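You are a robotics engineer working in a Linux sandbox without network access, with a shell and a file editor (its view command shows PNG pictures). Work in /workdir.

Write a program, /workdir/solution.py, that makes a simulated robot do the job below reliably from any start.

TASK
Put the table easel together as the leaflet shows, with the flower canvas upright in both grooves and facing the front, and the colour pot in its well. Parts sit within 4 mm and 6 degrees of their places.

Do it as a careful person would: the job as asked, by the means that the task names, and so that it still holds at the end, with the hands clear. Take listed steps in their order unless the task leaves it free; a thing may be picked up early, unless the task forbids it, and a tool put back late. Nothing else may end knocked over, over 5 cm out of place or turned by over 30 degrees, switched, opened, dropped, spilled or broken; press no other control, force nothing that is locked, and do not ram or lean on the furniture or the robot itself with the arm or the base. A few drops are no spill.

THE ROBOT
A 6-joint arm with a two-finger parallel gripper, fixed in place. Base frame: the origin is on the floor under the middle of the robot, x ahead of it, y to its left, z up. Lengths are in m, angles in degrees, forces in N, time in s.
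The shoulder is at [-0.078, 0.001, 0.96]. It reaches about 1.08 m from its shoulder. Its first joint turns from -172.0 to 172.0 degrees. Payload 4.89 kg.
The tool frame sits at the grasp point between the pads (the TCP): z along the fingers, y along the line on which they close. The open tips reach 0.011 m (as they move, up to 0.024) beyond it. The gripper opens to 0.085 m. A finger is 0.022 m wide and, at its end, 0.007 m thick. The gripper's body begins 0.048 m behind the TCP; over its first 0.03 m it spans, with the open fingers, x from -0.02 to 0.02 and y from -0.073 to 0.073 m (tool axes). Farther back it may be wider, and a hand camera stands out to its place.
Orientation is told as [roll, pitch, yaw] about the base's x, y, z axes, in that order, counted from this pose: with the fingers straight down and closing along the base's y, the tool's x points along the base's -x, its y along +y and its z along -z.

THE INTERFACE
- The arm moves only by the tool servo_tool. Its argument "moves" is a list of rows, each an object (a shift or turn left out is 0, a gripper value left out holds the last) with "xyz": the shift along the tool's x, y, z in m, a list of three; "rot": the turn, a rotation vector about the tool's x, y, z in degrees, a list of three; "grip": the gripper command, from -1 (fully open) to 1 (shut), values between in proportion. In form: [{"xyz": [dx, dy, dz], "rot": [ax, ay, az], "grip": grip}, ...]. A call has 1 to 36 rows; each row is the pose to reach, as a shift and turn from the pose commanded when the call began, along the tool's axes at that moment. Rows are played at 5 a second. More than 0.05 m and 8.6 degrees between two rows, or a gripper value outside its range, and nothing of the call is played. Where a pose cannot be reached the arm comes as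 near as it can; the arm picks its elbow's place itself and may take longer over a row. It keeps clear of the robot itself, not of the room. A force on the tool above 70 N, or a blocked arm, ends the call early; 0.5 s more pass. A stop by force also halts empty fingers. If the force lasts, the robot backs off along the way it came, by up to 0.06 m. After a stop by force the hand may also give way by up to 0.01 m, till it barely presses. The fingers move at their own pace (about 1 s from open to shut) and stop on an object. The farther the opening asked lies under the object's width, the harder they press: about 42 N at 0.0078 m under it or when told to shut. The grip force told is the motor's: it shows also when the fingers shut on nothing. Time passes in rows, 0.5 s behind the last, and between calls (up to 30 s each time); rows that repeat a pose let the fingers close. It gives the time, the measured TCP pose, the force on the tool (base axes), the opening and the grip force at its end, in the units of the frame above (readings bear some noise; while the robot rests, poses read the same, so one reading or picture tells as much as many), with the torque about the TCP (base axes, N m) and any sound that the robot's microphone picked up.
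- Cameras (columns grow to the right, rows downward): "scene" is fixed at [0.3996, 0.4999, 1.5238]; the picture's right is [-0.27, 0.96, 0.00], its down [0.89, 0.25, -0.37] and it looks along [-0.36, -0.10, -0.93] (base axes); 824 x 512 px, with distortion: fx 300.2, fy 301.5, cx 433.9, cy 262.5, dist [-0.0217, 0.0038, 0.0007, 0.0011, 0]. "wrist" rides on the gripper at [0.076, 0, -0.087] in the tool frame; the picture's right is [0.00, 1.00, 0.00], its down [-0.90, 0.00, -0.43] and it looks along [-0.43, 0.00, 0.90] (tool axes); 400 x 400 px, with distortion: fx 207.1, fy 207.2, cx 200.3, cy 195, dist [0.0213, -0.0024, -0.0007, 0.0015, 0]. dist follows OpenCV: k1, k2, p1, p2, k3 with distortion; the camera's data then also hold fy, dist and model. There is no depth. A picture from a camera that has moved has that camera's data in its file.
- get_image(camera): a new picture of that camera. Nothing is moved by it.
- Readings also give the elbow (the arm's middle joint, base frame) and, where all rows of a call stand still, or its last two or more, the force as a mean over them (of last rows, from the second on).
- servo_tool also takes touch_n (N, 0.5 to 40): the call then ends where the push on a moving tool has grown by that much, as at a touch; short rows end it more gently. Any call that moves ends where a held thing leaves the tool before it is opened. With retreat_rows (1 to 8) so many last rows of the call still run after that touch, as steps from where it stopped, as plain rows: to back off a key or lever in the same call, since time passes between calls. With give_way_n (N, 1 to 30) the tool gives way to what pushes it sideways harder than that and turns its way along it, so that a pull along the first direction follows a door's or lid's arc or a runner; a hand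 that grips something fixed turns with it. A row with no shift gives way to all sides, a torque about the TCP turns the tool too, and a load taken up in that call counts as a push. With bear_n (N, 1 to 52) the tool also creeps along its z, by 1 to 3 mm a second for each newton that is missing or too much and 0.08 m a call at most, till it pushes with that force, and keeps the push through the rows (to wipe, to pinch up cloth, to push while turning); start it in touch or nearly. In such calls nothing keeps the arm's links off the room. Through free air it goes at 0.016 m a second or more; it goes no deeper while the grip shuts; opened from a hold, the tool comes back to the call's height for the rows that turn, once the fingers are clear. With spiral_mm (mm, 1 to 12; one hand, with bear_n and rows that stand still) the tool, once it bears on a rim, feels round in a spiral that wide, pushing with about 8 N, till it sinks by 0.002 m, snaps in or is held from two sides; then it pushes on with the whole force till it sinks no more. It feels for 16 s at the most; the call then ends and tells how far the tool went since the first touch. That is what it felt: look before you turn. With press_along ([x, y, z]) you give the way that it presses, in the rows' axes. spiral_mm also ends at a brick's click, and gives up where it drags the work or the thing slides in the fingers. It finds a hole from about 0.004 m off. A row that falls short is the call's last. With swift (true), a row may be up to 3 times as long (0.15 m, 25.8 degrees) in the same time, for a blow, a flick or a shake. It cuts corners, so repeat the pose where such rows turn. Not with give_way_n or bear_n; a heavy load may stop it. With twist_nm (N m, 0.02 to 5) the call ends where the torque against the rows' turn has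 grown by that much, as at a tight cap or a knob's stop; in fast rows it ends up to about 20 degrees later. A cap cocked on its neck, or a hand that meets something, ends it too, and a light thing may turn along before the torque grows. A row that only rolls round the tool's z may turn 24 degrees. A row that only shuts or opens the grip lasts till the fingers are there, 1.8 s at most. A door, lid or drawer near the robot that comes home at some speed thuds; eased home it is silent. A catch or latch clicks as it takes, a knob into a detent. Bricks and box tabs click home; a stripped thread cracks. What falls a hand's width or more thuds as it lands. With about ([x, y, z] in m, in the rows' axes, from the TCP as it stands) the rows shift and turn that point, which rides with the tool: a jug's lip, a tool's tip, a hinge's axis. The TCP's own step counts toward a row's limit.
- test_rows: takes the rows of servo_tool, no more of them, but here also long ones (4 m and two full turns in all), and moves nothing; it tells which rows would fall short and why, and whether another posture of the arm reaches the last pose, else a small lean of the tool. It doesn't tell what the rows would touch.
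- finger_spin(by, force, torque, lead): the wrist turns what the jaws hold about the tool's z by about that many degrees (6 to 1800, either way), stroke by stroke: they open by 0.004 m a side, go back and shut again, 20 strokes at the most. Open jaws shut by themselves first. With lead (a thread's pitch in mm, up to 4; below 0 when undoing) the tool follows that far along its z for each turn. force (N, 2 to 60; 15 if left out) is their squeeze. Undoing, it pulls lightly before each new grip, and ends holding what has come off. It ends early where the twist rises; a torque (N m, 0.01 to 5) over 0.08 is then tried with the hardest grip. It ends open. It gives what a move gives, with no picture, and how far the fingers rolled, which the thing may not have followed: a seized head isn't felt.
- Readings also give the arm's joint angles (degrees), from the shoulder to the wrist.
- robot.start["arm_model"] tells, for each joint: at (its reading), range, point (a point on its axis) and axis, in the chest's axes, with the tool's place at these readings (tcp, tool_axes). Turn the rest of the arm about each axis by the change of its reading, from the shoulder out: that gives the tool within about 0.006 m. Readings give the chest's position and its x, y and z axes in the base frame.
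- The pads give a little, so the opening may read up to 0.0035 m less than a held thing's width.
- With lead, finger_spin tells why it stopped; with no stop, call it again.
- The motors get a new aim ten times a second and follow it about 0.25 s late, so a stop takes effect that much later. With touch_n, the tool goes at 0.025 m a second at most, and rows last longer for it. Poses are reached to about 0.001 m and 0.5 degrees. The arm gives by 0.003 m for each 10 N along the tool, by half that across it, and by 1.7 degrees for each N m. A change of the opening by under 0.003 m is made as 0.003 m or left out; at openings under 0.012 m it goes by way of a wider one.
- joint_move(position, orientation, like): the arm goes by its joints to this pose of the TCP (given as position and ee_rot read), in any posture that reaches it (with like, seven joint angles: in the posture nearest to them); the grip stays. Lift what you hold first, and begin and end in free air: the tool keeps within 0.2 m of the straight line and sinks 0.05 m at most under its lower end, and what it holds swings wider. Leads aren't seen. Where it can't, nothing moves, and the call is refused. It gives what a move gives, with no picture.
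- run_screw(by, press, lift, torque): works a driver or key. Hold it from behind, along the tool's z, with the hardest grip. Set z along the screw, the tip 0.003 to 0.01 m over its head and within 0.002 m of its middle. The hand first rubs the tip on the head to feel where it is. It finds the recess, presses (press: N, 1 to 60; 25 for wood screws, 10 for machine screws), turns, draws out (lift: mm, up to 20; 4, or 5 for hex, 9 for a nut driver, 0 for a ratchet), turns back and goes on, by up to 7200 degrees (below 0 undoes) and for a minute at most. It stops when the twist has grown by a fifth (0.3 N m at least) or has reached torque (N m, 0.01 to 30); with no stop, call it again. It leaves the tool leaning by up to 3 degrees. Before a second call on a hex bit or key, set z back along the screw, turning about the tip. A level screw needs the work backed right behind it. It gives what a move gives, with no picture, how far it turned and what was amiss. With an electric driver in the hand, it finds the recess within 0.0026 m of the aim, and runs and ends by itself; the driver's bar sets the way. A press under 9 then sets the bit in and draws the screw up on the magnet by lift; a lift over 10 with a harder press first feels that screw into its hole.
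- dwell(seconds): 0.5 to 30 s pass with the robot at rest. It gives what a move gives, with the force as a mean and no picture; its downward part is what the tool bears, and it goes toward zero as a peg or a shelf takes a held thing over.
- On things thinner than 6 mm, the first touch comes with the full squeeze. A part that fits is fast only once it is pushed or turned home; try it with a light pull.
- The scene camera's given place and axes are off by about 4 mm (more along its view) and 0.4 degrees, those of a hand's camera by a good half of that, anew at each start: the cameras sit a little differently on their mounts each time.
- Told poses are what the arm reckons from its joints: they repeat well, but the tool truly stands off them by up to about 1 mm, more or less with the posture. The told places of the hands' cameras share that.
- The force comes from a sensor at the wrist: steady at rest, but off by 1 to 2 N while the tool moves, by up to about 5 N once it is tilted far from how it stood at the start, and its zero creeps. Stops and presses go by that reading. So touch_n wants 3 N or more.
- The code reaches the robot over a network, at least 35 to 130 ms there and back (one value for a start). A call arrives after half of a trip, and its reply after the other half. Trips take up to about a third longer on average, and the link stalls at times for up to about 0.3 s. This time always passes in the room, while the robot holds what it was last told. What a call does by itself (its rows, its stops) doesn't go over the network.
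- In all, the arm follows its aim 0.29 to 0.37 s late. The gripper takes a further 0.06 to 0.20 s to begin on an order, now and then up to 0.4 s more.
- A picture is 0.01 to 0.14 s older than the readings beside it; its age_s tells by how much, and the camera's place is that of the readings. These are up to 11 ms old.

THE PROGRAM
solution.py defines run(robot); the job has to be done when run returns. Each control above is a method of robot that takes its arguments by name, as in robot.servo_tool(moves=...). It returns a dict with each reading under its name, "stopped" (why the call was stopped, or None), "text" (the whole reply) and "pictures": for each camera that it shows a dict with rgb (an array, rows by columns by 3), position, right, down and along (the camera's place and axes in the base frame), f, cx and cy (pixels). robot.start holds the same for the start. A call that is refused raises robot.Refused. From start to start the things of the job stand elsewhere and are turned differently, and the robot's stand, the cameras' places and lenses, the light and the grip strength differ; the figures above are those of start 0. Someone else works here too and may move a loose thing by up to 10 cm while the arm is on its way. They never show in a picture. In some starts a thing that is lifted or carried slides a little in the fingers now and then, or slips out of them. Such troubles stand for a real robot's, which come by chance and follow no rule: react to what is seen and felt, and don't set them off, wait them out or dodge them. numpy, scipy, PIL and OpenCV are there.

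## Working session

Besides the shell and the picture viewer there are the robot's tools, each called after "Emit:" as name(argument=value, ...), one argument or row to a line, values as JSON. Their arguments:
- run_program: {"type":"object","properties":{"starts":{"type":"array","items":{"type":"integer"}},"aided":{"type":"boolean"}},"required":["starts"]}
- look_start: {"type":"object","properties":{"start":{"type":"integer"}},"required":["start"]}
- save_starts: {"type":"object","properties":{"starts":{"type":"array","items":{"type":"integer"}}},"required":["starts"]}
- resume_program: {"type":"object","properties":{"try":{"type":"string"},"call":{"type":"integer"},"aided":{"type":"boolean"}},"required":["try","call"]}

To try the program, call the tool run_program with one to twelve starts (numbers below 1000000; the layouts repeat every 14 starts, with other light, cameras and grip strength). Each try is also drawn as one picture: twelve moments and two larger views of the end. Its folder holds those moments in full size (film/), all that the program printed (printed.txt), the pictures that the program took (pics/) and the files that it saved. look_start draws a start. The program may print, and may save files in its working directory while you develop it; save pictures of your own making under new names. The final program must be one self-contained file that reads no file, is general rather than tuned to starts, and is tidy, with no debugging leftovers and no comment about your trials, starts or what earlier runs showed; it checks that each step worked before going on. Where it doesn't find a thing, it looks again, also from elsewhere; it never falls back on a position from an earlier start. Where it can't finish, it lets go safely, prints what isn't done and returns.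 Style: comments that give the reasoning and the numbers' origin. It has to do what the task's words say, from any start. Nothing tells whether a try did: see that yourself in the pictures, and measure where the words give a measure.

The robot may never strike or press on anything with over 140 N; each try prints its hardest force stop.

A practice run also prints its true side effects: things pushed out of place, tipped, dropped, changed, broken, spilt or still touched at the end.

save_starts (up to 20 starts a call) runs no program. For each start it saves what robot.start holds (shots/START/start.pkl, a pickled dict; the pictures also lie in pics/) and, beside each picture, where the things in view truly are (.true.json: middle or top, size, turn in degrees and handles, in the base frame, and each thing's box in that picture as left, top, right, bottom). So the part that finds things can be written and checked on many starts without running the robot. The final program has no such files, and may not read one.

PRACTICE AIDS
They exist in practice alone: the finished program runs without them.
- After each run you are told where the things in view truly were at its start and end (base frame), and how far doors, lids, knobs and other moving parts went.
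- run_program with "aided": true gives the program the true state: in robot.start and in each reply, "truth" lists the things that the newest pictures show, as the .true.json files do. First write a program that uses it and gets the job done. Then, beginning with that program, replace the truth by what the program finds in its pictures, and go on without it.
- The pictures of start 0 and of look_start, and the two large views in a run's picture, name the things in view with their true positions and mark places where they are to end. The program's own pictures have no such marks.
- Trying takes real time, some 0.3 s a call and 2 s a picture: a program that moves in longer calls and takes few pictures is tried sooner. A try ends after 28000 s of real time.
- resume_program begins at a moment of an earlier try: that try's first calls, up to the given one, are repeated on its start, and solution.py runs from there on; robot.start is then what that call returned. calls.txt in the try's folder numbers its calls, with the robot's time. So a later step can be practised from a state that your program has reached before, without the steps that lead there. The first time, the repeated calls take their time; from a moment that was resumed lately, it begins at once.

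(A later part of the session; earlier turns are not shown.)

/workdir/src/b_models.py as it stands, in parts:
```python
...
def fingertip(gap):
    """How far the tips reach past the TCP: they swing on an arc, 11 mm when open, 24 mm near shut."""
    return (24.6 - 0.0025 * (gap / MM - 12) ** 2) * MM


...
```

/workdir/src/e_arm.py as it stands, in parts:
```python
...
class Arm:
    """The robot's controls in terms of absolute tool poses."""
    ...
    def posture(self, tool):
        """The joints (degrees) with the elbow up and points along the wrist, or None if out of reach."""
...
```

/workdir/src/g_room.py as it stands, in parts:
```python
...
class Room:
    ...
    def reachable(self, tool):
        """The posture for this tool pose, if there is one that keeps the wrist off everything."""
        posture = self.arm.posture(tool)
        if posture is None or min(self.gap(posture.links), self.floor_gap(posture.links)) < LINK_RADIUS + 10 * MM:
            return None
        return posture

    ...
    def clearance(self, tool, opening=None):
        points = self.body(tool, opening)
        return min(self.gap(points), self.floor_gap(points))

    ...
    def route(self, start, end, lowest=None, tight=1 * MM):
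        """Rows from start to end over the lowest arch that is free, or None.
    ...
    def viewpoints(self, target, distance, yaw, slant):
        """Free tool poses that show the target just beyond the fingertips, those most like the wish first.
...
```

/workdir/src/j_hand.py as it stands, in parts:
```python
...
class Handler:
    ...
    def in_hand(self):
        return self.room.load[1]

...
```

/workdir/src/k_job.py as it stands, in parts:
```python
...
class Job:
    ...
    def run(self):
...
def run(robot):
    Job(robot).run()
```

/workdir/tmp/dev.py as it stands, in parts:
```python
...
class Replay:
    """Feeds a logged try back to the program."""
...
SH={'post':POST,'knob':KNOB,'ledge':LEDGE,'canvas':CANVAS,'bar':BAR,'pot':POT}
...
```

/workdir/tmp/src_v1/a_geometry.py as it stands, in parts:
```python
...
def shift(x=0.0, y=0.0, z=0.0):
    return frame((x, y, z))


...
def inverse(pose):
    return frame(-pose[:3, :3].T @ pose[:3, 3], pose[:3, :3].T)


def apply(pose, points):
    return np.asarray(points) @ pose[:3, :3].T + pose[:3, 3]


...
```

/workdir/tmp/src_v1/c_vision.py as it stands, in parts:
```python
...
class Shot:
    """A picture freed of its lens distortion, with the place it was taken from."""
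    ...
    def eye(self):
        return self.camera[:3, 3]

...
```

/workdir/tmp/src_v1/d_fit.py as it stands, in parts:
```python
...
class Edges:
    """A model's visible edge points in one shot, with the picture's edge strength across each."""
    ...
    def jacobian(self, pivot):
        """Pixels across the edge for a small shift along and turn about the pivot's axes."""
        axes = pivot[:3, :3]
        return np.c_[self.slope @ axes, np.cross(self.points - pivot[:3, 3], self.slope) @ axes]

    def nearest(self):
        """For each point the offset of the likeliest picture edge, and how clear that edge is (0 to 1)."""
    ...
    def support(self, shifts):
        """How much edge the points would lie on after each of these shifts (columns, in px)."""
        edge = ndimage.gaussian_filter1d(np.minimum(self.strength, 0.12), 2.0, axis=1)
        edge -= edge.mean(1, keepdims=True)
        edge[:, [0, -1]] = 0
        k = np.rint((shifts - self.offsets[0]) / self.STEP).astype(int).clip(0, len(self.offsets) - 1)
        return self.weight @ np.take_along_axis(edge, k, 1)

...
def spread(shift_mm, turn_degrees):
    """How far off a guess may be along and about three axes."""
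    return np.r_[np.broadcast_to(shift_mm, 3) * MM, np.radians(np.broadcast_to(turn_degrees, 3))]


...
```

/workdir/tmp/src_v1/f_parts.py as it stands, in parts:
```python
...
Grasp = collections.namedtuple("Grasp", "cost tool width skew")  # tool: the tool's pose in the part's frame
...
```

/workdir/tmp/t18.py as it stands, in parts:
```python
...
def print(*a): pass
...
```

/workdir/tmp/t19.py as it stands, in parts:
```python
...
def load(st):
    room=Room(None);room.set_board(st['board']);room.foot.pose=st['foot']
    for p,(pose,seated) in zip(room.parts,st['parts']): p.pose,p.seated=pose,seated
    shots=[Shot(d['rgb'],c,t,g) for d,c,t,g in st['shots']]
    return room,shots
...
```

```bash
cd /workdir && cat runs/016_start64/trace.txt | cut -c1-200; cat > tmp/s.sh <<'E'
#!/bin/bash
# summary of a run
grep -E "^(=====|hold|poke|pressed|direct|stopover|!!|paint)" runs/$1/trace.txt | awk '
/^=====/{printf "\n%s %s %s:", $2,$3,$4; next}
/^poke/{for(i=1;i<=NF;i++) if($i=="height") printf " p%.1f", $(i+1); next}
/^hold/{s=($2=="SLID")?"SLID":"h"; for(i=1;i<=NF;i++) if($i=="px") printf " %s%s", s,$(i-1); next}
/^pressed/{printf " press%.1f",$2; next}
/^direct/{printf " D%.1f(%d/%d)",$2,$3+.5,$4+.5; next}
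/^stopover/{printf " VIA%.1f(%d/%d)",$2,$3+.5,$4+.5; next}
/^paint/{gsub(/np.float64/,"");printf " %s", substr($0,1,12); next}
{printf " [%s]", substr($0,4,70)}'; echo
E
chmod +x tmp/s.sh; for r in 62 65 72; do tmp/s.sh 016_start$r; done
```

```text
   #1 picture 1
   #2 picture 2
!! Giving up: found no place to look from.
!! Not done: the post is not on the easel; the post is not on the easel; the ledge is not on the easel; the canvas is not on the easel; the clamp bar is not on the easel; the knob is not on the easel;
cpu 0.87204112

mount post 1: D0.0(0/0) h0.4 h0.5 p-0.2
mount post -1: D0.0(0/0) h0.4 h0.6 p-0.1
mount ledge 0: D1.7(0/0) h0.2 h0.4 p0.5
mount canvas 0: paint [(0.23 D0.8(0/0) h0.3 h0.4 p-0.1
mount clamp bar: D0.1(0/0) h0.5 h0.3 p0.4
mount knob 1: D0.7(0/0) h0.0 h0.1 p10.0 p6.1 press6.5 press0.3
mount knob -1: D8.6(45/45) h0.3 h0.3 p9.1 p8.3 press8.7 press0.6
mount colour pot: D1.7(15/15) h0.1 h0.4 p1.1 [The easel is together.]

mount post 1: D0.1(0/0) h0.2 h0.2 p0.5
mount post -1: D0.0(0/0) h0.3 h0.5 p-0.3
mount ledge 0: D1.4(0/0) [Looking again: the ledge is no longer where it was.]
mount ledge 0: D1.4(0/0) h0.2 h0.1 p0.2
mount canvas 0: paint [(0.30 VIA5.0(30/30) h0.2 h0.5 paint [(0.20 D0.2(0/0) h0.4 h1.1 p0.0
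mount clamp bar: D0.1(0/0) h0.4 h0.4 p-0.3
mount knob 1: D1.0(0/0) h0.1 h0.6 p10.0 p7.8 press9.8 press1.3
mount knob -1: VIA6.1(21/15) SLID3.2 [Looking again: stopped in row 20: the held thing left the tool; the co]
mount knob -1: VIA6.3(15/0) [Looking again: the knob did not come up.]
mount knob -1: VIA7.5(15/0) h0.7 h0.7 D8.7(45/45) h0.2 h0.1 p10.8 p8.8 press9.6 press1.3
mount colour pot: D1.7(0/0) h0.2 h0.6 p0.1 [The easel is together.]

mount post 1: D0.0(0/0) h0.2 h0.3 p0.1
mount post -1: D0.0(0/0) SLID2.0 h0.4 p27.4 h0.4 p27.4 h0.3 p27.3 h0.4 p27.1 h0.5 p27.3 h0.5 p27.1 h0.5 p27.3 h0.6 p27.4 h0.5 p27.5 h0.5 p27.3 h0.4 p27.3 h0.5 p27.4 h0.4 p27.2 h0.6 p27.2 h0.5 p27.3 h0.5 p27.2 h0.5 p27.3 h0.6 p27.4 h0.4 p27.3 [Looking again: the post would not go into its seat.]
mount post -1: D0.0(1/0) h1.1 h1.0 p0.2
mount ledge 0: D1.3(0/0) h0.4 h0.4 p0.2
mount canvas 0: paint [(0.23 D1.6(15/15) [Looking again: the canvas is no longer where it was.]
mount canvas 0: paint [(0.23 D1.6(15/15) [Looking again: the canvas is no longer where it was.]
mount canvas 0: paint [(0.22 D1.6(15/15) h0.1 h0.4 p-0.5
mount clamp bar: VIA13.7(21/23) SLID5.5 h0.1 D0.2(0/0) h0.4 h0.3 p0.1
mount knob 1: D0.9(0/0) h0.1 h0.1 p10.5 p8.5 press9.2 press1.3
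mount knob -1: VIA2.8(15/15) h1.2 h0.6 D8.3(45/45) h0.4 h0.3 p10.6 p8.5 press9.6 press1.1
mount colour pot: D1.7(0/0) h1.1 h0.4 p0.3 [The easel is together.]
```

```bash
cd /workdir && awk '/===== mount post -1/{n++} n==1' runs/016_start72/trace.txt | cut -c1-220 | sed -n '8,36p'; echo; awk '/===== mount knob -1/{n++} n>=1&&n<=2' runs/016_start65/trace.txt | grep -v "^misfit\|^judge \(post\|ledge\|canvas\|clamp\|foot\)" | cut -c1-230 | head -64
```

```text
judge knob [89.4] [98.5] at [152.6 729.  761. ] tilt 0.0 yaw 0.1 ERR [ 0.6 -1.  -2. ] true tilt 0 yaw 147.0
judge knob [80.9] [99.7] at [289.2 759.3 750.6] tilt 90.0 yaw -174.4 ERR [ 0.2 -0.7 -1.4] true tilt 90 yaw 174.0
judge colour pot [81.6] [81.6] at [427.3 481.1 767.3] tilt 0.0 yaw 0.1 ERR [ 2.3 -0.9 -1.7] true tilt 0 yaw -77.0
direct 0.02043578214029975 0.027748771336879578 0.21365733788282684
   #52 servo t=101.8 n=1 grip p=[0.2016, 0.6471, 0.9987] r=[0.1, -15.1, 119.5] F=[-0.3, -0.8, 0.9] gap=0.0384  
   #53 servo t=104.3 n=9  p=[0.185, 0.6758, 0.9597] r=[0.0, 0.3, 75.2] F=[-0.7, -0.4, 0.3] gap=0.0384  
   #54 picture 23
judge post [83.5] [96.2] at [185.2 675.9 833.1] tilt 0.1 yaw 0.1 ERR [ 0.2 -1.1 -0.9] true tilt 0 yaw 0.0
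judge post [92.8 89.1 83.4] [96.8 95.3 95.8] at [185.4 676.2 833.1] tilt 0.0 yaw 0.1 ERR [ 0.4 -0.8 -0.9] true tilt 0 yaw 0.0
   #55 servo t=105.6 n=2  p=[0.1852, 0.6758, 0.9599] r=[0.1, 0.2, 75.3] F=[-0.5, -0.1, 0.4] gap=0.0384  
   #56 servo t=109.0 n=14 {'touch_n': 5} p=[0.185, 0.6757, 0.9051] r=[0.1, 0.2, 75.3] F=[0.0, -0.3, 0.4] gap=0.0384  
   #57 picture 24
judge post [92.] [96.2] at [185.1 676.2 833.1] tilt 0.2 yaw 0.1 ERR [ 0.1 -0.8 -0.9] true tilt 0 yaw 0.0
   #58 servo t=110.6 n=1 grip p=[0.1849, 0.6756, 0.9053] r=[-0.2, -0.2, 75.3] F=[-0.4, -0.1, 0.5] gap=0.012  
   #59 picture 25
truth at [185.5 676.3 833.1] tilt 0.4 yaw 75.2 ERR [ 0.5 -0.7 -0.9] true tilt 0 yaw 0.0
judge post [71.6] [91.7] at [185.2 676.5 833.2] tilt 0.2 yaw 75.2 ERR [ 0.2 -0.5 -0.8] true tilt 0 yaw 0.0
judge post [87.5] [96.] at [185.8 679.3 834.5] tilt 3.0 yaw 75.2 ERR [0.8 2.3 0.5] true tilt 0 yaw 0.0
   #60 servo t=113.7 n=12 {'touch_n': 10} p=[0.1853, 0.6758, 0.9499] r=[-0.3, -0.2, 75.3] F=[0.0, -0.1, -0.1] gap=0.012  
   #61 picture 26
judge post [92.8] [88.2] at [185.2 675.1 876.4] tilt 2.3 yaw 75.2 ERR [ 0.2 -1.9 -2.6] true tilt 0 yaw 0.0
hold SLID 2.0 px score 0.82 [-12.5  -0.3  -2.1  -0.1   5.3  -0. ] at [185.6 676.7 877.8] tilt 0.2 yaw 75.2 ERR [ 0.6 -0.3 -1.2] true tilt 0 yaw 0.0
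   #62 servo t=116.5 n=10  p=[0.3716, 0.6428, 0.9627] r=[0.0, -5.6, 59.9] F=[-0.7, -0.1, -0.4] gap=0.012  
   #63 servo t=117.7 n=2  p=[0.3715, 0.643, 0.9522] r=[0.0, -5.6, 59.9] F=[-0.6, -0.1, 0.5] gap=0.012  
   #64 picture 27
judge post [92.7] [96.4] at [376.  651.3 878.5] tilt 4.8 yaw 59.9 ERR [ 1.   1.3 -3.5] true tilt 5 yaw -15.0
hold  0.4 px score 0.89 [ 5.6 -0.1 -0.7 -0.1 -1.6  0. ] at [373.  646.  877.7] tilt 0.2 yaw 59.9 ERR [-2.  -4.  -4.3] true tilt 5 yaw -15.0
   #65 servo t=122.4 n=36 {'touch_n': 3.5} p=[0.3712, 0.6429, 0.9409] r=[0.0, -5.6, 59.9] F=[-0.1, 0.0, 0.8] gap=0.012 stopped in row 20: the force on the tool changed by as much as was ask 
poke [0. 0. 0.] height 27.42358857517868 [-0.1  0.   0.8]

===== mount knob -1
   #220 servo t=456.8 n=24  p=[0.4775, 0.7022, 0.9093] r=[0.1, -15.1, 18.9] F=[0.4, -0.2, 1.1] gap=0.0848  
   #221 picture 80
   #222 servo t=460.9 n=15  p=[0.4926, 0.6964, 0.9094] r=[0.0, -14.7, 98.9] F=[-0.1, 1.3, 1.2] gap=0.0848  
   #223 picture 81
judge knob [95.5 87.3] [100. 100.] at [486.1 706.8 751.8] tilt 90.0 yaw 14.9 ERR [-0.9 -1.2 -0.2] true tilt 90 yaw 7.0
stopover 6.074521232138696 21.03770746794559 15.061786517538248 0
   #224 servo t=475.1 n=1 grip p=[0.4926, 0.6965, 0.9095] r=[0.0, -14.7, 98.9] F=[-0.2, 0.9, 1.3] gap=0.0364  
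   #225 servo t=481.9 n=30  p=[0.4698, 0.681, 0.8272] r=[15.2, 14.5, -77.4] F=[0.2, 0.4, 0.5] gap=0.0364  
   #226 picture 82
judge knob [93.4] [100.] at [485.9 707.1 751.8] tilt 89.9 yaw -45.2 ERR [-1.1 -0.9 -0.2] true tilt 90 yaw 7.0
judge knob [94.1 89.5 93.1] [100.   99.9 100. ] at [486.  707.  751.5] tilt 90.0 yaw 8.9 ERR [-1.  -1.  -0.5] true tilt 90 yaw 7.0
   #227 servo t=483.1 n=2  p=[0.4697, 0.681, 0.8274] r=[15.2, 14.5, -77.4] F=[0.3, 0.7, 1.0] gap=0.0364  
   #228 servo t=486.6 n=14 {'touch_n': 5} p=[0.4809, 0.6972, 0.7765] r=[15.2, 14.5, -77.4] F=[0.6, 0.3, 0.6] gap=0.0364  
   #229 picture 83
judge knob [83.2] [99.9] at [486.3 707.3 751.8] tilt 89.7 yaw -68.9 ERR [-0.7 -0.7 -0.2] true tilt 90 yaw 7.0
   #230 servo t=488.1 n=1 grip p=[0.4812, 0.6971, 0.7782] r=[15.3, 14.5, -77.8] F=[0.2, -0.4, 4.5] gap=0.0216  
   #231 picture 84
truth at [486.8 707.  751.8] tilt 90.0 yaw -171.8 ERR [-0.2 -2.  -0.2] true tilt 88 yaw 12.0
judge knob [77.8] [99.9] at [486.8 707.7 751.7] tilt 89.9 yaw -171.4 ERR [-0.2 -1.3 -0.3] true tilt 88 yaw 12.0
judge knob [76.7] [100.] at [485.7 708.8 757.2] tilt 88.8 yaw -167.0 ERR [-1.3 -0.2  5.2] true tilt 88 yaw 12.0
   #232 servo t=490.3 n=7 {'touch_n': 10} p=[0.4807, 0.6973, 0.8014] r=[15.2, 14.5, -77.9] F=[0.7, 0.4, -0.2] gap=0.0216  
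   #233 picture 85
judge knob [87.5] [99.9] at [487.  708.1 773.5] tilt 88.7 yaw -166.8 ERR [ 1.  -0.9 -1.5] true tilt 88 yaw 17.0
hold SLID 3.2 px score 0.87 [-7.1 -0.1 -1.3 -0.1  0.   0. ] at [486.3 707.8 774.8] tilt 89.9 yaw -171.4 ERR [ 0.3 -1.2 -0.2] true tilt 88 yaw 17.0
   #234 servo t=495.0 n=28  p=[0.4198, 0.5674, 0.8636] r=[-1.3, 7.4, 6.2] F=[0.1, 0.5, 0.7] gap=0.0 stopped in row 20: the held thing left the tool; the commanded pose is 
!! Looking again: stopped in row 20: the held thing left the tool; the commanded pose is now the measured one.
   #235 servo t=498.7 n=15  p=[0.5359, 0.5078, 0.987] r=[0.0, -44.9, 54.9] F=[0.3, -0.2, 0.3] gap=0.0  
   #236 servo t=500.7 n=1 grip p=[0.5358, 0.5078, 0.987] r=[0.1, -44.9, 54.8] F=[0.6, 0.2, 0.1] gap=0.0848  
   #237 picture 86
   #238 servo t=505.1 n=18  p=[0.6579, 0.5099, 0.987] r=[-0.3, -45.0, 125.4] F=[-0.5, 1.5, 1.7] gap=0.0848  
   #239 picture 87
judge knob [85.8 92.1] [97.  97.4] at [667.  596.6 924.3] tilt 1.3 yaw 89.9 ERR [ 0.  -0.4 -0.7] true tilt 2 yaw 23.0
===== mount knob -1
   #240 servo t=508.7 n=12  p=[0.3267, 0.5364, 1.0718] r=[-0.1, -0.1, 90.2] F=[0.2, 1.2, 0.2] gap=0.0848  
   #241 picture 88
   #242 servo t=511.1 n=8  p=[0.5968, 0.536, 1.0706] r=[0.0, -0.1, 90.2] F=[-1.0, 0.6, 0.0] gap=0.0848  
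   #243 picture 89
   #244 servo t=513.3 n=7  p=[0.8099, 0.4559, 1.0546] r=[0.0, -15.1, 75.0] F=[-0.2, 0.4, 1.1] gap=0.0848  
   #245 picture 90
judge colour pot [85.4 95.5 84.3] [88.5 79.8 83.5] at [594.6 447.2 767.9] tilt 0.0 yaw -0.0 ERR [-0.4  0.2 -1.1] true tilt 0 yaw 0.0
judge knob [73.  51.5] [93.  99.5] at [432.2 577.7 761.8] tilt 0.0 yaw -0.0 ERR [ 2.2 -0.3  0.8] true tilt 90 yaw 87.0
judge knob [89.1 88.8] [95.4 99.8] at [430.6 578.  760.2] tilt 90.0 yaw 83.8 ERR [ 0.6 -0.  -0.8] true tilt 90 yaw 87.0
judge knob [82.8 76.1] [93.2 99.2] at [431.  578.3 760.2] tilt 90.0 yaw 106.7 ERR [ 1.   0.3 -0.8] true tilt 90 yaw 87.0
   #246 servo t=518.1 n=13  p=[0.432, 0.5765, 0.8699] r=[-0.2, -14.8, 17.3] F=[-0.2, 0.0, 0.4] gap=0.0848  
   #247 picture 91
   #248 servo t=520.5 n=7  p=[0.4331, 0.5779, 0.8697] r=[-0.1, -15.1, 52.4] F=[0.2, 0.7, 0.0] gap=0.0848  
   #249 picture 92
judge knob [91.5 93.8] [96.  94.2] at [431.3 578.2 760. ] tilt 90.0 yaw 121.0 ERR [ 1.3  0.2 -1. ] true tilt 90 yaw 87.0
judge colour pot [87.7] [59.6] at [595.9 446.6 768.1] tilt 0.0 yaw -0.0 ERR [ 0.9 -0.4 -0.9] true tilt 0 yaw 0.0
stopover 6.283113099962821 14.98145696188318 0.06350424254863687 0
   #250 servo t=544.5 n=1 grip p=[0.4331, 0.5778, 0.8696] r=[-0.1, -15.1, 52.3] F=[-0.1, 1.0, 0.4] gap=0.0364  
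   #251 servo t=547.1 n=10  p=[0.4335, 0.5575, 0.8381] r=[15.2, -0.1, -2.8] F=[-0.5, 0.7, 0.7] gap=0.0364  
   #252 picture 93
judge knob [95.4] [94.7] at [431.6 578.4 759.8] tilt 90.2 yaw 171.3 ERR [ 1.6  0.4 -1.2] true tilt 90 yaw 87.0
judge knob [91.5 93.8 94.3] [95.9 94.2 94.9] at [431.4 578.3 759.9] tilt 90.0 yaw 142.9 ERR [ 1.4  0.3 -1.1] true tilt 90 yaw 87.0
   #253 servo t=548.3 n=2  p=[0.4334, 0.5575, 0.8381] r=[15.1, -0.1, -2.8] F=[0.1, 0.6, 0.6] gap=0.0364  
   #254 servo t=551.8 n=14 {'touch_n': 5} p=[0.4334, 0.5716, 0.7852] r=[15.1, -0.1, -2.8] F=[0.2, 0.4, 0.6] gap=0.0364  
   #255 picture 94
judge knob [90.1] [92.] at [431.6 578.4 759.9] tilt 90.2 yaw 172.1 ERR [ 1.6  0.4 -1.1] true tilt 90 yaw 87.0
   #256 servo t=553.1 n=1 grip p=[0.4335, 0.5714, 0.7864] r=[15.2, -0.1, -2.3] F=[0.4, 0.4, 3.7] gap=0.0223  
   #257 picture 95
truth at [431.5 578.6 760. ] tilt 90.2 yaw -92.9 ERR [ 1.5  0.6 -1. ] true tilt 90 yaw 87.0
judge knob [84.6] [85.6] at [431.6 578.6 760. ] tilt 90.2 yaw -93.1 ERR [ 1.6  0.6 -1. ] true tilt 90 yaw 87.0
```

```bash
cd /workdir && grep -B7 "^!! Looking again: the canvas" runs/016_start72/trace.txt | cut -c1-170; grep -B7 "^!! Looking again: the ledge" runs/016_start65/trace.txt | cut -c1-170;  grep -B3 -A8 "^!! Looking again: the knob did" runs/016_start65/trace.txt | cut -c1-190; cat runs/01[56]_*/trace.txt | grep "n=1 grip" | grep -o "gap=0.0[0-4][0-9]*" | sort | uniq -c | awk '{printf "%s×%s ",$2,$1}'
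cat > tmp/t25.py <<'E'
exec(open('tmp/dev.py').read())
job=Job(Replay('016_start64'));job.run();room,arm=job.room,job.arm
print(room.board[:3,3],arm.tool[:3,3],room.clearance(arm.tool))
t=next(room.viewpoints(apply(room.board,[-.27,.02,0]),.42,90,0));print(t[:3,3],room.clearance(t),room.route(arm.aim,t) is None,room.reachable(arm.aim),arm.posture(arm.aim))
E
python3 tmp/t25.py | tail -12 | cut -c1-200
```

```text
   #190 picture 68
judge canvas [96.6] [100.] at [685.6 651.  792.7] tilt 0.3 yaw -89.9 ERR [ 0.6 -1.  -1.3] true tilt 0 yaw -90.0
judge canvas [91.4 95.5 94.5] [ 93.8 100.  100. ] at [685.4 651.2 792.7] tilt 0.2 yaw -90.0 ERR [ 0.4 -0.8 -1.3] true tilt 0 yaw -90.0
   #191 servo t=368.5 n=2  p=[0.6846, 0.6345, 0.8854] r=[0.2, 14.9, -90.0] F=[-0.3, -0.7, -0.2] gap=0.038  
   #192 servo t=372.0 n=14 {'touch_n': 5} p=[0.6855, 0.6486, 0.8318] r=[0.2, 14.9, -89.9] F=[-0.2, -0.5, 0.9] gap=0.038  
   #193 picture 69
judge canvas [86.7] [100.] at [685.7 656.9 792.7] tilt 0.4 yaw -90.0 ERR [ 0.7  4.9 -1.3] true tilt 0 yaw -90.0
!! Looking again: the canvas is no longer where it was.
--
   #206 picture 74
judge canvas [96.7] [100.] at [685.6 651.  792.9] tilt 0.3 yaw -89.9 ERR [ 0.6 -1.  -1.1] true tilt 0 yaw -90.0
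judge canvas [89.2 95.5 92.3] [ 93.8 100.  100. ] at [685.3 651.4 792.9] tilt 0.1 yaw -90.1 ERR [ 0.3 -0.6 -1.1] true tilt 0 yaw -90.0
   #207 servo t=406.3 n=2  p=[0.6848, 0.6344, 0.8854] r=[0.4, 15.0, -89.9] F=[-0.1, -0.6, 0.3] gap=0.0384  
   #208 servo t=409.7 n=14 {'touch_n': 5} p=[0.6854, 0.6484, 0.832] r=[0.4, 15.0, -89.9] F=[0.1, -0.5, 0.5] gap=0.0384  
   #209 picture 75
judge canvas [90.5] [100.] at [685.7 656.6 792.9] tilt 0.4 yaw -89.9 ERR [ 0.7  4.6 -1.1] true tilt 0 yaw -90.0
!! Looking again: the canvas is no longer where it was.
judge knob [82.4 79.8] [98.7 96.4] at [486.5 707.7 751.3] tilt 90.0 yaw 2.8 ERR [-0.5 -0.3 -0.7] true tilt 90 yaw 7.0
judge colour pot [88.9 86.9] [75.9 73.3] at [595.  447.2 768.2] tilt 0.0 yaw -0.0 ERR [-0.   0.2 -0.8] true tilt 0 yaw 0.0
direct 1.4132396800474654 0.09482443411865053 0.28134888246051193
   #78 servo t=153.2 n=1 grip p=[0.3993, 0.4054, 0.941] r=[0.2, -14.9, 92.8] F=[-0.3, -0.3, 0.6] gap=0.0664  
   #79 servo t=154.7 n=4  p=[0.3954, 0.4261, 0.8324] r=[0.3, 0.0, 90.0] F=[-0.5, 0.0, 0.1] gap=0.0664  
   #80 picture 32
judge ledge [38.5] [61.5] at [405.7 443.5 758.7] tilt 0.6 yaw 1.4 ERR [-48.3 -27.5  -0.3] true tilt 0 yaw 3.0
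!! Looking again: the ledge is no longer where it was.
judge knob [84.6] [85.6] at [431.6 578.6 760. ] tilt 90.2 yaw -93.1 ERR [ 1.6  0.6 -1. ] true tilt 90 yaw 87.0
judge knob [86.7] [85.2] at [432.9 578.8 758.5] tilt 91.9 yaw -99.6 ERR [ 2.9  0.8 -2.5] true tilt 90 yaw 87.0
   #258 servo t=554.5 n=7 {'touch_n': 10} p=[0.4341, 0.5712, 0.7951] r=[15.3, -0.1, -2.2] F=[-0.6, 0.4, 6.1] gap=0.0 stopped in row 4: the force on the tool changed by as much as was aske 
!! Looking again: the knob did not come up.
   #259 servo t=558.4 n=16  p=[0.5354, 0.508, 0.9848] r=[0.2, -45.1, 54.7] F=[0.5, 0.2, 0.2] gap=0.0  
   #260 servo t=560.4 n=1 grip p=[0.5352, 0.5082, 0.9847] r=[0.2, -45.1, 55.1] F=[0.3, 0.5, 0.3] gap=0.0848  
   #261 picture 96
   #262 servo t=564.8 n=18  p=[0.6584, 0.5108, 0.9843] r=[0.4, -45.0, 125.0] F=[0.3, 0.5, 1.4] gap=0.0848  
   #263 picture 97
judge foot [74.9 82.3] [54.6 55. ] at [595.  589.7 766.6] tilt 0.3 yaw 0.1 ERR [-0.   0.7 -0.4] true tilt 0 yaw 0.0
judge post [84.6 91.8] [69.4 96.7] at [667.1 596.9 839.5] tilt 0.3 yaw 0.1 ERR [ 0.1 -0.1 -0.5] true tilt 0 yaw -15.0
misfit post 0.01 [ 0. -0. -0.]
gap=0.0119×3 gap=0.012×10 gap=0.0121×4 gap=0.0122×7 gap=0.0216×1 gap=0.0223×1 gap=0.0235×1 gap=0.0236×6 gap=0.0237×2 gap=0.0239×3 gap=0.024×3 gap=0.0256×9 gap=0.0259×4 gap=0.026×2 gap=0.0262×2 gap=0.0264×4 gap=0.0265×2 gap=0.028×3 gap=0.0281×2 gap=0.0282×2 gap=0.0292×1 gap=0.0296×1 gap=0.0307×2 gap=0.0308×2 gap=0.0312×2 gap=0.0364×3 gap=0.0375×2 gap=0.0376×7 gap=0.0378×2 gap=0.038×9 gap=0.0381×7 gap=0.0383×3 gap=0.0384×12 gap=0.04×7 gap=0.0419×2 gap=0.042×3 gap=0.0421×1 gap=0.0424×2 gap=0.0425×1 gap=0.0448×6 gap=0.0499×1 Giving up: found no place to look from.
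Not done: the post is not on the easel; the post is not on the easel; the ledge is not on the easel; the canvas is not on the easel; the clamp bar is not on the easel; the knob is not on the easel; th
[0.54  0.49  0.749] [0.287 0.325 1.014] 0.06372249999999996
[0.269 0.492 1.073] 0.1 True None None
```

```bash
cd /workdir && cat > tmp/t26.py <<'E'
exec(open('tmp/dev.py').read())
class R: pass
for n in range(0,42):
    f=f'shots/{n}/start.pkl'
    if os.path.exists(f):
        R.start=pickle.load(open(f,'rb'));a=Arm(R)
        if n<14 or not a.posture(a.tool): print(n,a.tool[:3,3],R.start['arm_model']['at'],bool(a.posture(a.tool)))
E
python3 tmp/t26.py
```

```text
0 [-0.071  0.55   1.006] [89.68, 10.7, 0.0, 98.7, 109.44, 90.03, 89.68] True
1 [0.447 0.326 1.014] [24.7, 2.42, 0.0, 106.78, 109.15, 89.95, 24.7] True
2 [0.254 0.425 1.091] [48.91, -5.61, 0.0, 102.95, 97.39, 90.01, 48.86] True
3 [0.469 0.307 1.095] [21.74, 0.55, 0.0, 96.44, 97.09, 90.01, 21.82] True
4 [0.383 0.287 1.03 ] [23.56, -8.86, 0.0, 114.79, 105.84, 89.96, 23.49] True
5 [0.25  0.413 1.106] [48.22, -7.56, 0.0, 102.42, 94.89, 90.01, 48.22] True
6 [0.199 0.409 1.051] [53.21, -9.68, 0.0, 112.32, 102.66, 90.03, 53.22] True
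7 [0.451 0.284 1.034] [19.91, -1.54, 0.0, 107.73, 106.16, 89.98, 19.91] True
8 [0.029 0.455 1.   ] [76.8, -4.07, 0.0, 115.23, 111.23, 89.96, 76.82] True
9 [0.456 0.402 1.016] [31.71, 10.19, 0.0, 97.61, 107.73, 89.99, 31.86] True
10 [0.584 0.141 1.027] [0.84, 6.81, 0.0, 99.91, 106.66, 90.03, 0.88] True
11 [0.543 0.142 1.064] [0.83, 0.02, 0.0, 101.61, 101.8, 89.74, 0.74] True
12 [0.295 0.46  1.073] [47.97, 1.78, 0.0, 98.48, 100.35, 90.05, 47.92] True
13 [0.48  0.277 1.077] [17.94, -0.21, 0.0, 99.88, 99.72, 90.06, 17.86] True
```

```bash
cd /workdir && cat > tmp/t27.py <<'E'
exec(open('tmp/dev.py').read())
out=[]
def print(*a): pass
_lift=Handler.lift;_check=Handler.check_hold
def rec(self):
    R=self.arm.robot;r=R.log[R.k][2];return dict(pic=r['pictures']['wrist'],tool=self.arm.tool,gap=self.arm.gap,truth=r['truth'],call=R.k)
_pick=Handler.pick_up
def lift(self):
    R=self.arm.robot
    if R.log[R.k][0]=='get_image' and getattr(self,'fresh',0):
        out.append(dict(run=run,name=self.held.name,in_hand=self.in_hand.copy(),grasp=tuple(self.taken.grasp),mount=self.arm.mount,white=self.lookout.finder.white_point,shots=[rec(self)]));self.fresh=0
    _lift(self)
def pick(self,*a): self.fresh=1;_pick(self,*a)
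def check(self):
    try: _check(self)
    finally:
        if self.arm.robot.log[self.arm.robot.k][0]=='get_image' and len(out[-1]['shots'])<4: out[-1]['shots'].append(rec(self))
Handler.lift,Handler.check_hold,Handler.pick_up=lift,check,pick
for run in sys.argv[2:]:
    try: Job(Replay(run)).run()
    except StopIteration as e: sys.stdout.write(f'{run} {e}\n')
pickle.dump(out,open(sys.argv[1],'wb'))
E
(python3 tmp/t27.py tmp/held_a.pkl 016_start62 016_start65 & python3 tmp/t27.py tmp/held_b.pkl 016_start72; wait)
cat > tmp/t28.py <<'E'
exec(open('tmp/dev.py').read())
np.set_printoptions(precision=1)
H=sum((pickle.load(open(f,'rb')) for f in sorted(glob.glob('tmp/held_*.pkl'))),[])
for h in H:
    sh=SH[h['name'].split()[-1]];g=Grasp(*h['grasp']);P=h['in_hand'];pivot=shift(z=fingertip(g.width)-.008)
    S=[Shot(s['pic'],h['mount'],np.eye(4),h['shots'][0]['gap']) for s in h['shots']]
    was,clear=Edges(S[0],sh,P,[],2).nearest()
    def E(s):
        e=Edges(s,sh,P,[],12);e.weight=e.weight*clear;return e
    ref=E(S[0]).support(was[:,None])[0];line='%s %-5s'%(h['run'][9:],h['name'][-5:])
    for s,d in zip(S[1:3],h['shots'][1:]):
        e=E(s);J=e.jacobian(pivot);doubt=spread((3,.3,5),(.7+abs(g.skew)/2,5,.7));rnd=np.random.default_rng(0);best=np.zeros(6)
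        for nar,n in((1,1500),(.35,500),(.12,300),(.04,200)):
            T=np.vstack([best,best+rnd.normal(size=(n,6))*doubt*nar]);sc=e.support(was[:,None]+J@T.T)/ref-.01*((T/doubt)**2).sum(1);best=T[sc.argmax()]
        f=lambda t:e.support((was+J@t)[:,None])[0]/ref
        down=np.r_[-d['tool'][2,:3]*[1,0,1],0,0,0]
        t=[t for t in d['truth'] if t['name'].split()[-1]==h['name'].split()[-1]];t=min(t,key=lambda t:np.linalg.norm(t['centre']-d['tool'][:3,3]))
        er=(apply(inverse(d['tool']),t['centre'])-apply(P,sh.middle))*1000
        line+=' | still %.2f gain %.2f (2mm %.2f 4mm %.2f) %s true%s'%(f(0*best),f(best)-f(0*best),f(best)-f(down*.002),f(best)-f(down*.004),(best*([1000]*3+[57.3]*3))[[0,2,4]],er)
    print(line)
E
python3 tmp/t28.py
```

```text
62 post  | still 0.96 gain 0.01 (2mm 0.27 4mm 0.34) [0.3 0.1 0.4] true[-0.   0.3  0.4] | still 0.84 gain 0.01 (2mm 0.30 4mm 0.33) [-0.5  0.  -0.7] true[-0.8  0.6  0.7]
62 post  | still 0.87 gain 0.01 (2mm 0.27 4mm 0.33) [-0.1 -0.5 -1. ] true[ 0.2  0.7 -0.3] | still 0.96 gain 0.01 (2mm 0.32 4mm 0.36) [-0.3 -0.  -0.8] true[-0.3  0.5  0.2]
62 ledge | still 1.01 gain 0.00 (2mm 0.64 4mm 0.86) [-0.   0.1  0. ] true[-0.6 -0.4  0.4] | still 0.88 gain 0.01 (2mm 0.49 4mm 0.73) [ 0.1 -0.  -0.2] true[0.2 0.3 0.2]
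62 anvas | still 0.97 gain 0.01 (2mm 0.06 4mm 0.16) [-0.  -0.2 -0.1] true[ 1.2 -0.6  0.1] | still 0.67 gain 0.02 (2mm 0.08 4mm 0.18) [0.6 0.  1.3] true[ 0.8  0.2 -0.1]
62 p bar | still 1.29 gain 0.00 (2mm 0.20 4mm 0.57) [ 0.1 -0.1 -0.3] true[0.3 1.  1. ] | still 1.14 gain 0.01 (2mm 0.19 4mm 0.56) [ 0.1  0.1 -0.2] true[0.2 1.  0.4]
62 knob  | still 1.10 gain 0.00 (2mm 0.75 4mm 1.17) [-0. -0. -0.] true[ 0.1  0.8 -0.5] | still 1.02 gain 0.00 (2mm 0.63 4mm 1.04) [-0.3  0.5  0.3] true[ 0.1  0.3 -0.5]
62 knob  | still 1.29 gain 0.01 (2mm 0.06 4mm 0.27) [-0.2  0.2 -0.1] true[-0.5 -0.  -0.4] | still 1.32 gain 0.01 (2mm 1.36 4mm 1.51) [-0.3  0.3 -0. ] true[-1.5  0.5 -0.2]
62 r pot | still 1.06 gain 0.00 (2mm 0.89 4mm 1.07) [-0.1  0.1  0. ] true[0.2 0.9 0.6] | still 0.80 gain 0.02 (2mm 0.75 4mm 0.88) [-0.6  0.7  0.2] true[ 0.  -0.2  0. ]
65 post  | still 0.94 gain 0.01 (2mm 0.30 4mm 0.37) [0.1 0.2 0.2] true[-0.7 -0.2  0.2] | still 0.76 gain 0.00 (2mm 0.30 4mm 0.31) [ 0.2 -0.3 -0.3] true[-0.7 -0.8 -0.5]
65 post  | still 0.92 gain 0.01 (2mm 0.35 4mm 0.35) [-0.2  0.5  0.4] true[-0.4 -0.5 -0.5] | still 0.93 gain 0.01 (2mm 0.32 4mm 0.38) [ 0.2 -0.1  0.2] true[ 0.2  0.3 -0.9]
65 ledge | still 0.86 gain 0.00 (2mm 0.80 4mm 0.78) [-0.   0.1  0. ] true[ 0.5 -0.3 -0.6] | still 0.91 gain 0.01 (2mm 0.74 4mm 0.81) [ 0.1  0.  -0.1] true[ 0.1 -0.2 -0.2]
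65 anvas | still 0.93 gain 0.01 (2mm 0.09 4mm 0.17) [-0.3  0.7  0.6] true[-0.1 -0.  -0.5] | still 0.74 gain 0.06 (2mm 0.13 4mm 0.15) [-0.4 -2.5  0.8] true[-0.5  0.3 -1.2]
65 anvas | still 0.85 gain 0.01 (2mm 0.03 4mm 0.08) [-0.2  0.8 -0.1] true[ 0.5 -0.2 -0.4] | still 0.67 gain 0.04 (2mm 0.04 4mm 0.08) [-0.4  0.2 -0.9] true[-0.3  0.2 -0.4]
65 p bar | still 1.20 gain 0.02 (2mm 0.30 4mm 0.71) [-0.  -0.7 -0.2] true[ 0.1 -0.1 -0.4] | still 1.02 gain 0.02 (2mm 0.29 4mm 0.68) [ 0.  -0.4  0. ] true[-0.5 -0.2 -1.1]
65 knob  | still 1.08 gain 0.00 (2mm 0.66 4mm 1.03) [-0.2  0.3  0.2] true[-0.3 -0.6 -1.8] | still 1.00 gain 0.04 (2mm 0.67 4mm 1.02) [-0.  -0.3  0.6] true[ 0.4 -0.7 -1.6]
65 knob  | still 1.10 gain 0.12 (2mm 0.06 4mm 0.35) [-1.2  2.4  1.3] true[ 1.2 -0.1  0.1]
65 knob 
65 knob  | still 0.98 gain 0.01 (2mm 0.58 4mm 0.99) [ 0.2 -0.1 -0.2] true[ 1.6  0.3 -0.8] | still 1.07 gain 0.01 (2mm 0.55 4mm 1.09) [ 0.3 -0.4  1.2] true[ 1.1 -0.1 -1. ]
65 knob  | still 1.05 gain 0.00 (2mm 0.68 4mm 1.35) [ 0.1 -0.2  0.1] true[ 0.5 -0.1 -0.9] | still 1.05 gain 0.02 (2mm 0.23 4mm 0.58) [ 0.9 -1.2  0.3] true[ 0.7 -0.4 -0.8]
65 r pot | still 0.95 gain 0.00 (2mm 0.55 4mm 0.92) [ 0.  -0.2 -0.4] true[ 0.2  0.4 -0.7] | still 0.71 gain 0.01 (2mm 0.48 4mm 0.73) [-0.4  0.8 -0. ] true[ 0.2 -0.7  0.1]
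72 post  | still 0.87 gain 0.01 (2mm 0.34 4mm 0.37) [ 0.4 -0.2  0.3] true[-1.   0.4 -0.5] | still 0.73 gain 0.01 (2mm 0.37 4mm 0.35) [0.1 0.2 0.6] true[-0.8  0.9 -0.8]
72 post  | still 0.97 gain 0.01 (2mm 0.33 4mm 0.38) [0.1 0.1 0.8] true[-0.   0.6 -1.2] | still 0.97 gain 0.04 (2mm 0.36 4mm 0.36) [-0.1  0.4  0.7] true[-0.1  0.1 -1.5]
72 post  | still 0.91 gain 0.03 (2mm 0.34 4mm 0.34) [-1.   1.   0.1] true[-0.7  0.3 -0.9] | still 0.97 gain 0.01 (2mm 0.35 4mm 0.39) [ 0.3 -0.3  0.3] true[-0.4  1.1 -1.5]
72 ledge | still 0.83 gain 0.00 (2mm 0.78 4mm 0.76) [ 0.1  0.  -0.1] true[-0.5 -0.7 -0.5] | still 0.87 gain 0.01 (2mm 0.68 4mm 0.69) [ 0.   0.1 -0.1] true[-0.6 -0.4 -1.3]
72 anvas | still 0.99 gain 0.04 (2mm 0.07 4mm 0.17) [ 3.8  0.6 -0.7] true[ 1.6 -0.4 -1.3] | still 1.03 gain 0.03 (2mm 0.07 4mm 0.16) [-0.  -1.2  0.5] true[ 0.3  0.4 -1.4]
72 p bar | still 0.97 gain 0.06 (2mm 0.13 4mm 0.38) [ 0.8 -0.1 -0.9] true[ 1.8  1.  -4.4] | still 0.98 gain 0.06 (2mm 0.14 4mm 0.41) [ 0.8 -0.1 -0.9] true[ 1.2  1.4 -4.6]
72 p bar | still 1.36 gain 0.01 (2mm 0.20 4mm 0.61) [-0. -0. -0.] true[ 0.1  0.7 -0.7] | still 1.16 gain 0.02 (2mm 0.20 4mm 0.59) [-0.1 -0.  -0.1] true[ 0.1  0.4 -1.4]
72 knob  | still 1.05 gain 0.00 (2mm 0.61 4mm 0.97) [-0.   0.1 -0. ] true[-0.3  0.1 -1.2] | still 1.02 gain 0.00 (2mm 0.55 4mm 0.95) [-0.   0.1 -0.4] true[-1.1 -0.4 -1.9]
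72 knob  | still 1.05 gain 0.04 (2mm 0.21 4mm 0.72) [-1.8  2.6 -2.6] true[ 2.  -0.6  0. ] | still 1.15 gain 0.04 (2mm 0.26 4mm 0.80) [-1.1  1.8 -0.4] true[ 1.  -0.7 -0.9]
72 knob  | still 1.06 gain 0.00 (2mm 0.07 4mm 0.32) [ 0.1 -0.2 -0.1] true[ 0.1  0.5 -0.7] | still 1.04 gain 0.00 (2mm 0.99 4mm 1.10) [-0.2  0.2 -0.8] true[-0.9  0.3 -1.6]
72 r pot | still 0.96 gain 0.02 (2mm 0.53 4mm 0.89) [-0.6  0.3 -2. ] true[-0.6 -0.  -0.9] | still 0.76 gain 0.00 (2mm 0.47 4mm 0.74) [-0.2  0.2 -0.3] true[-0.6 -0.5 -0.2]
```

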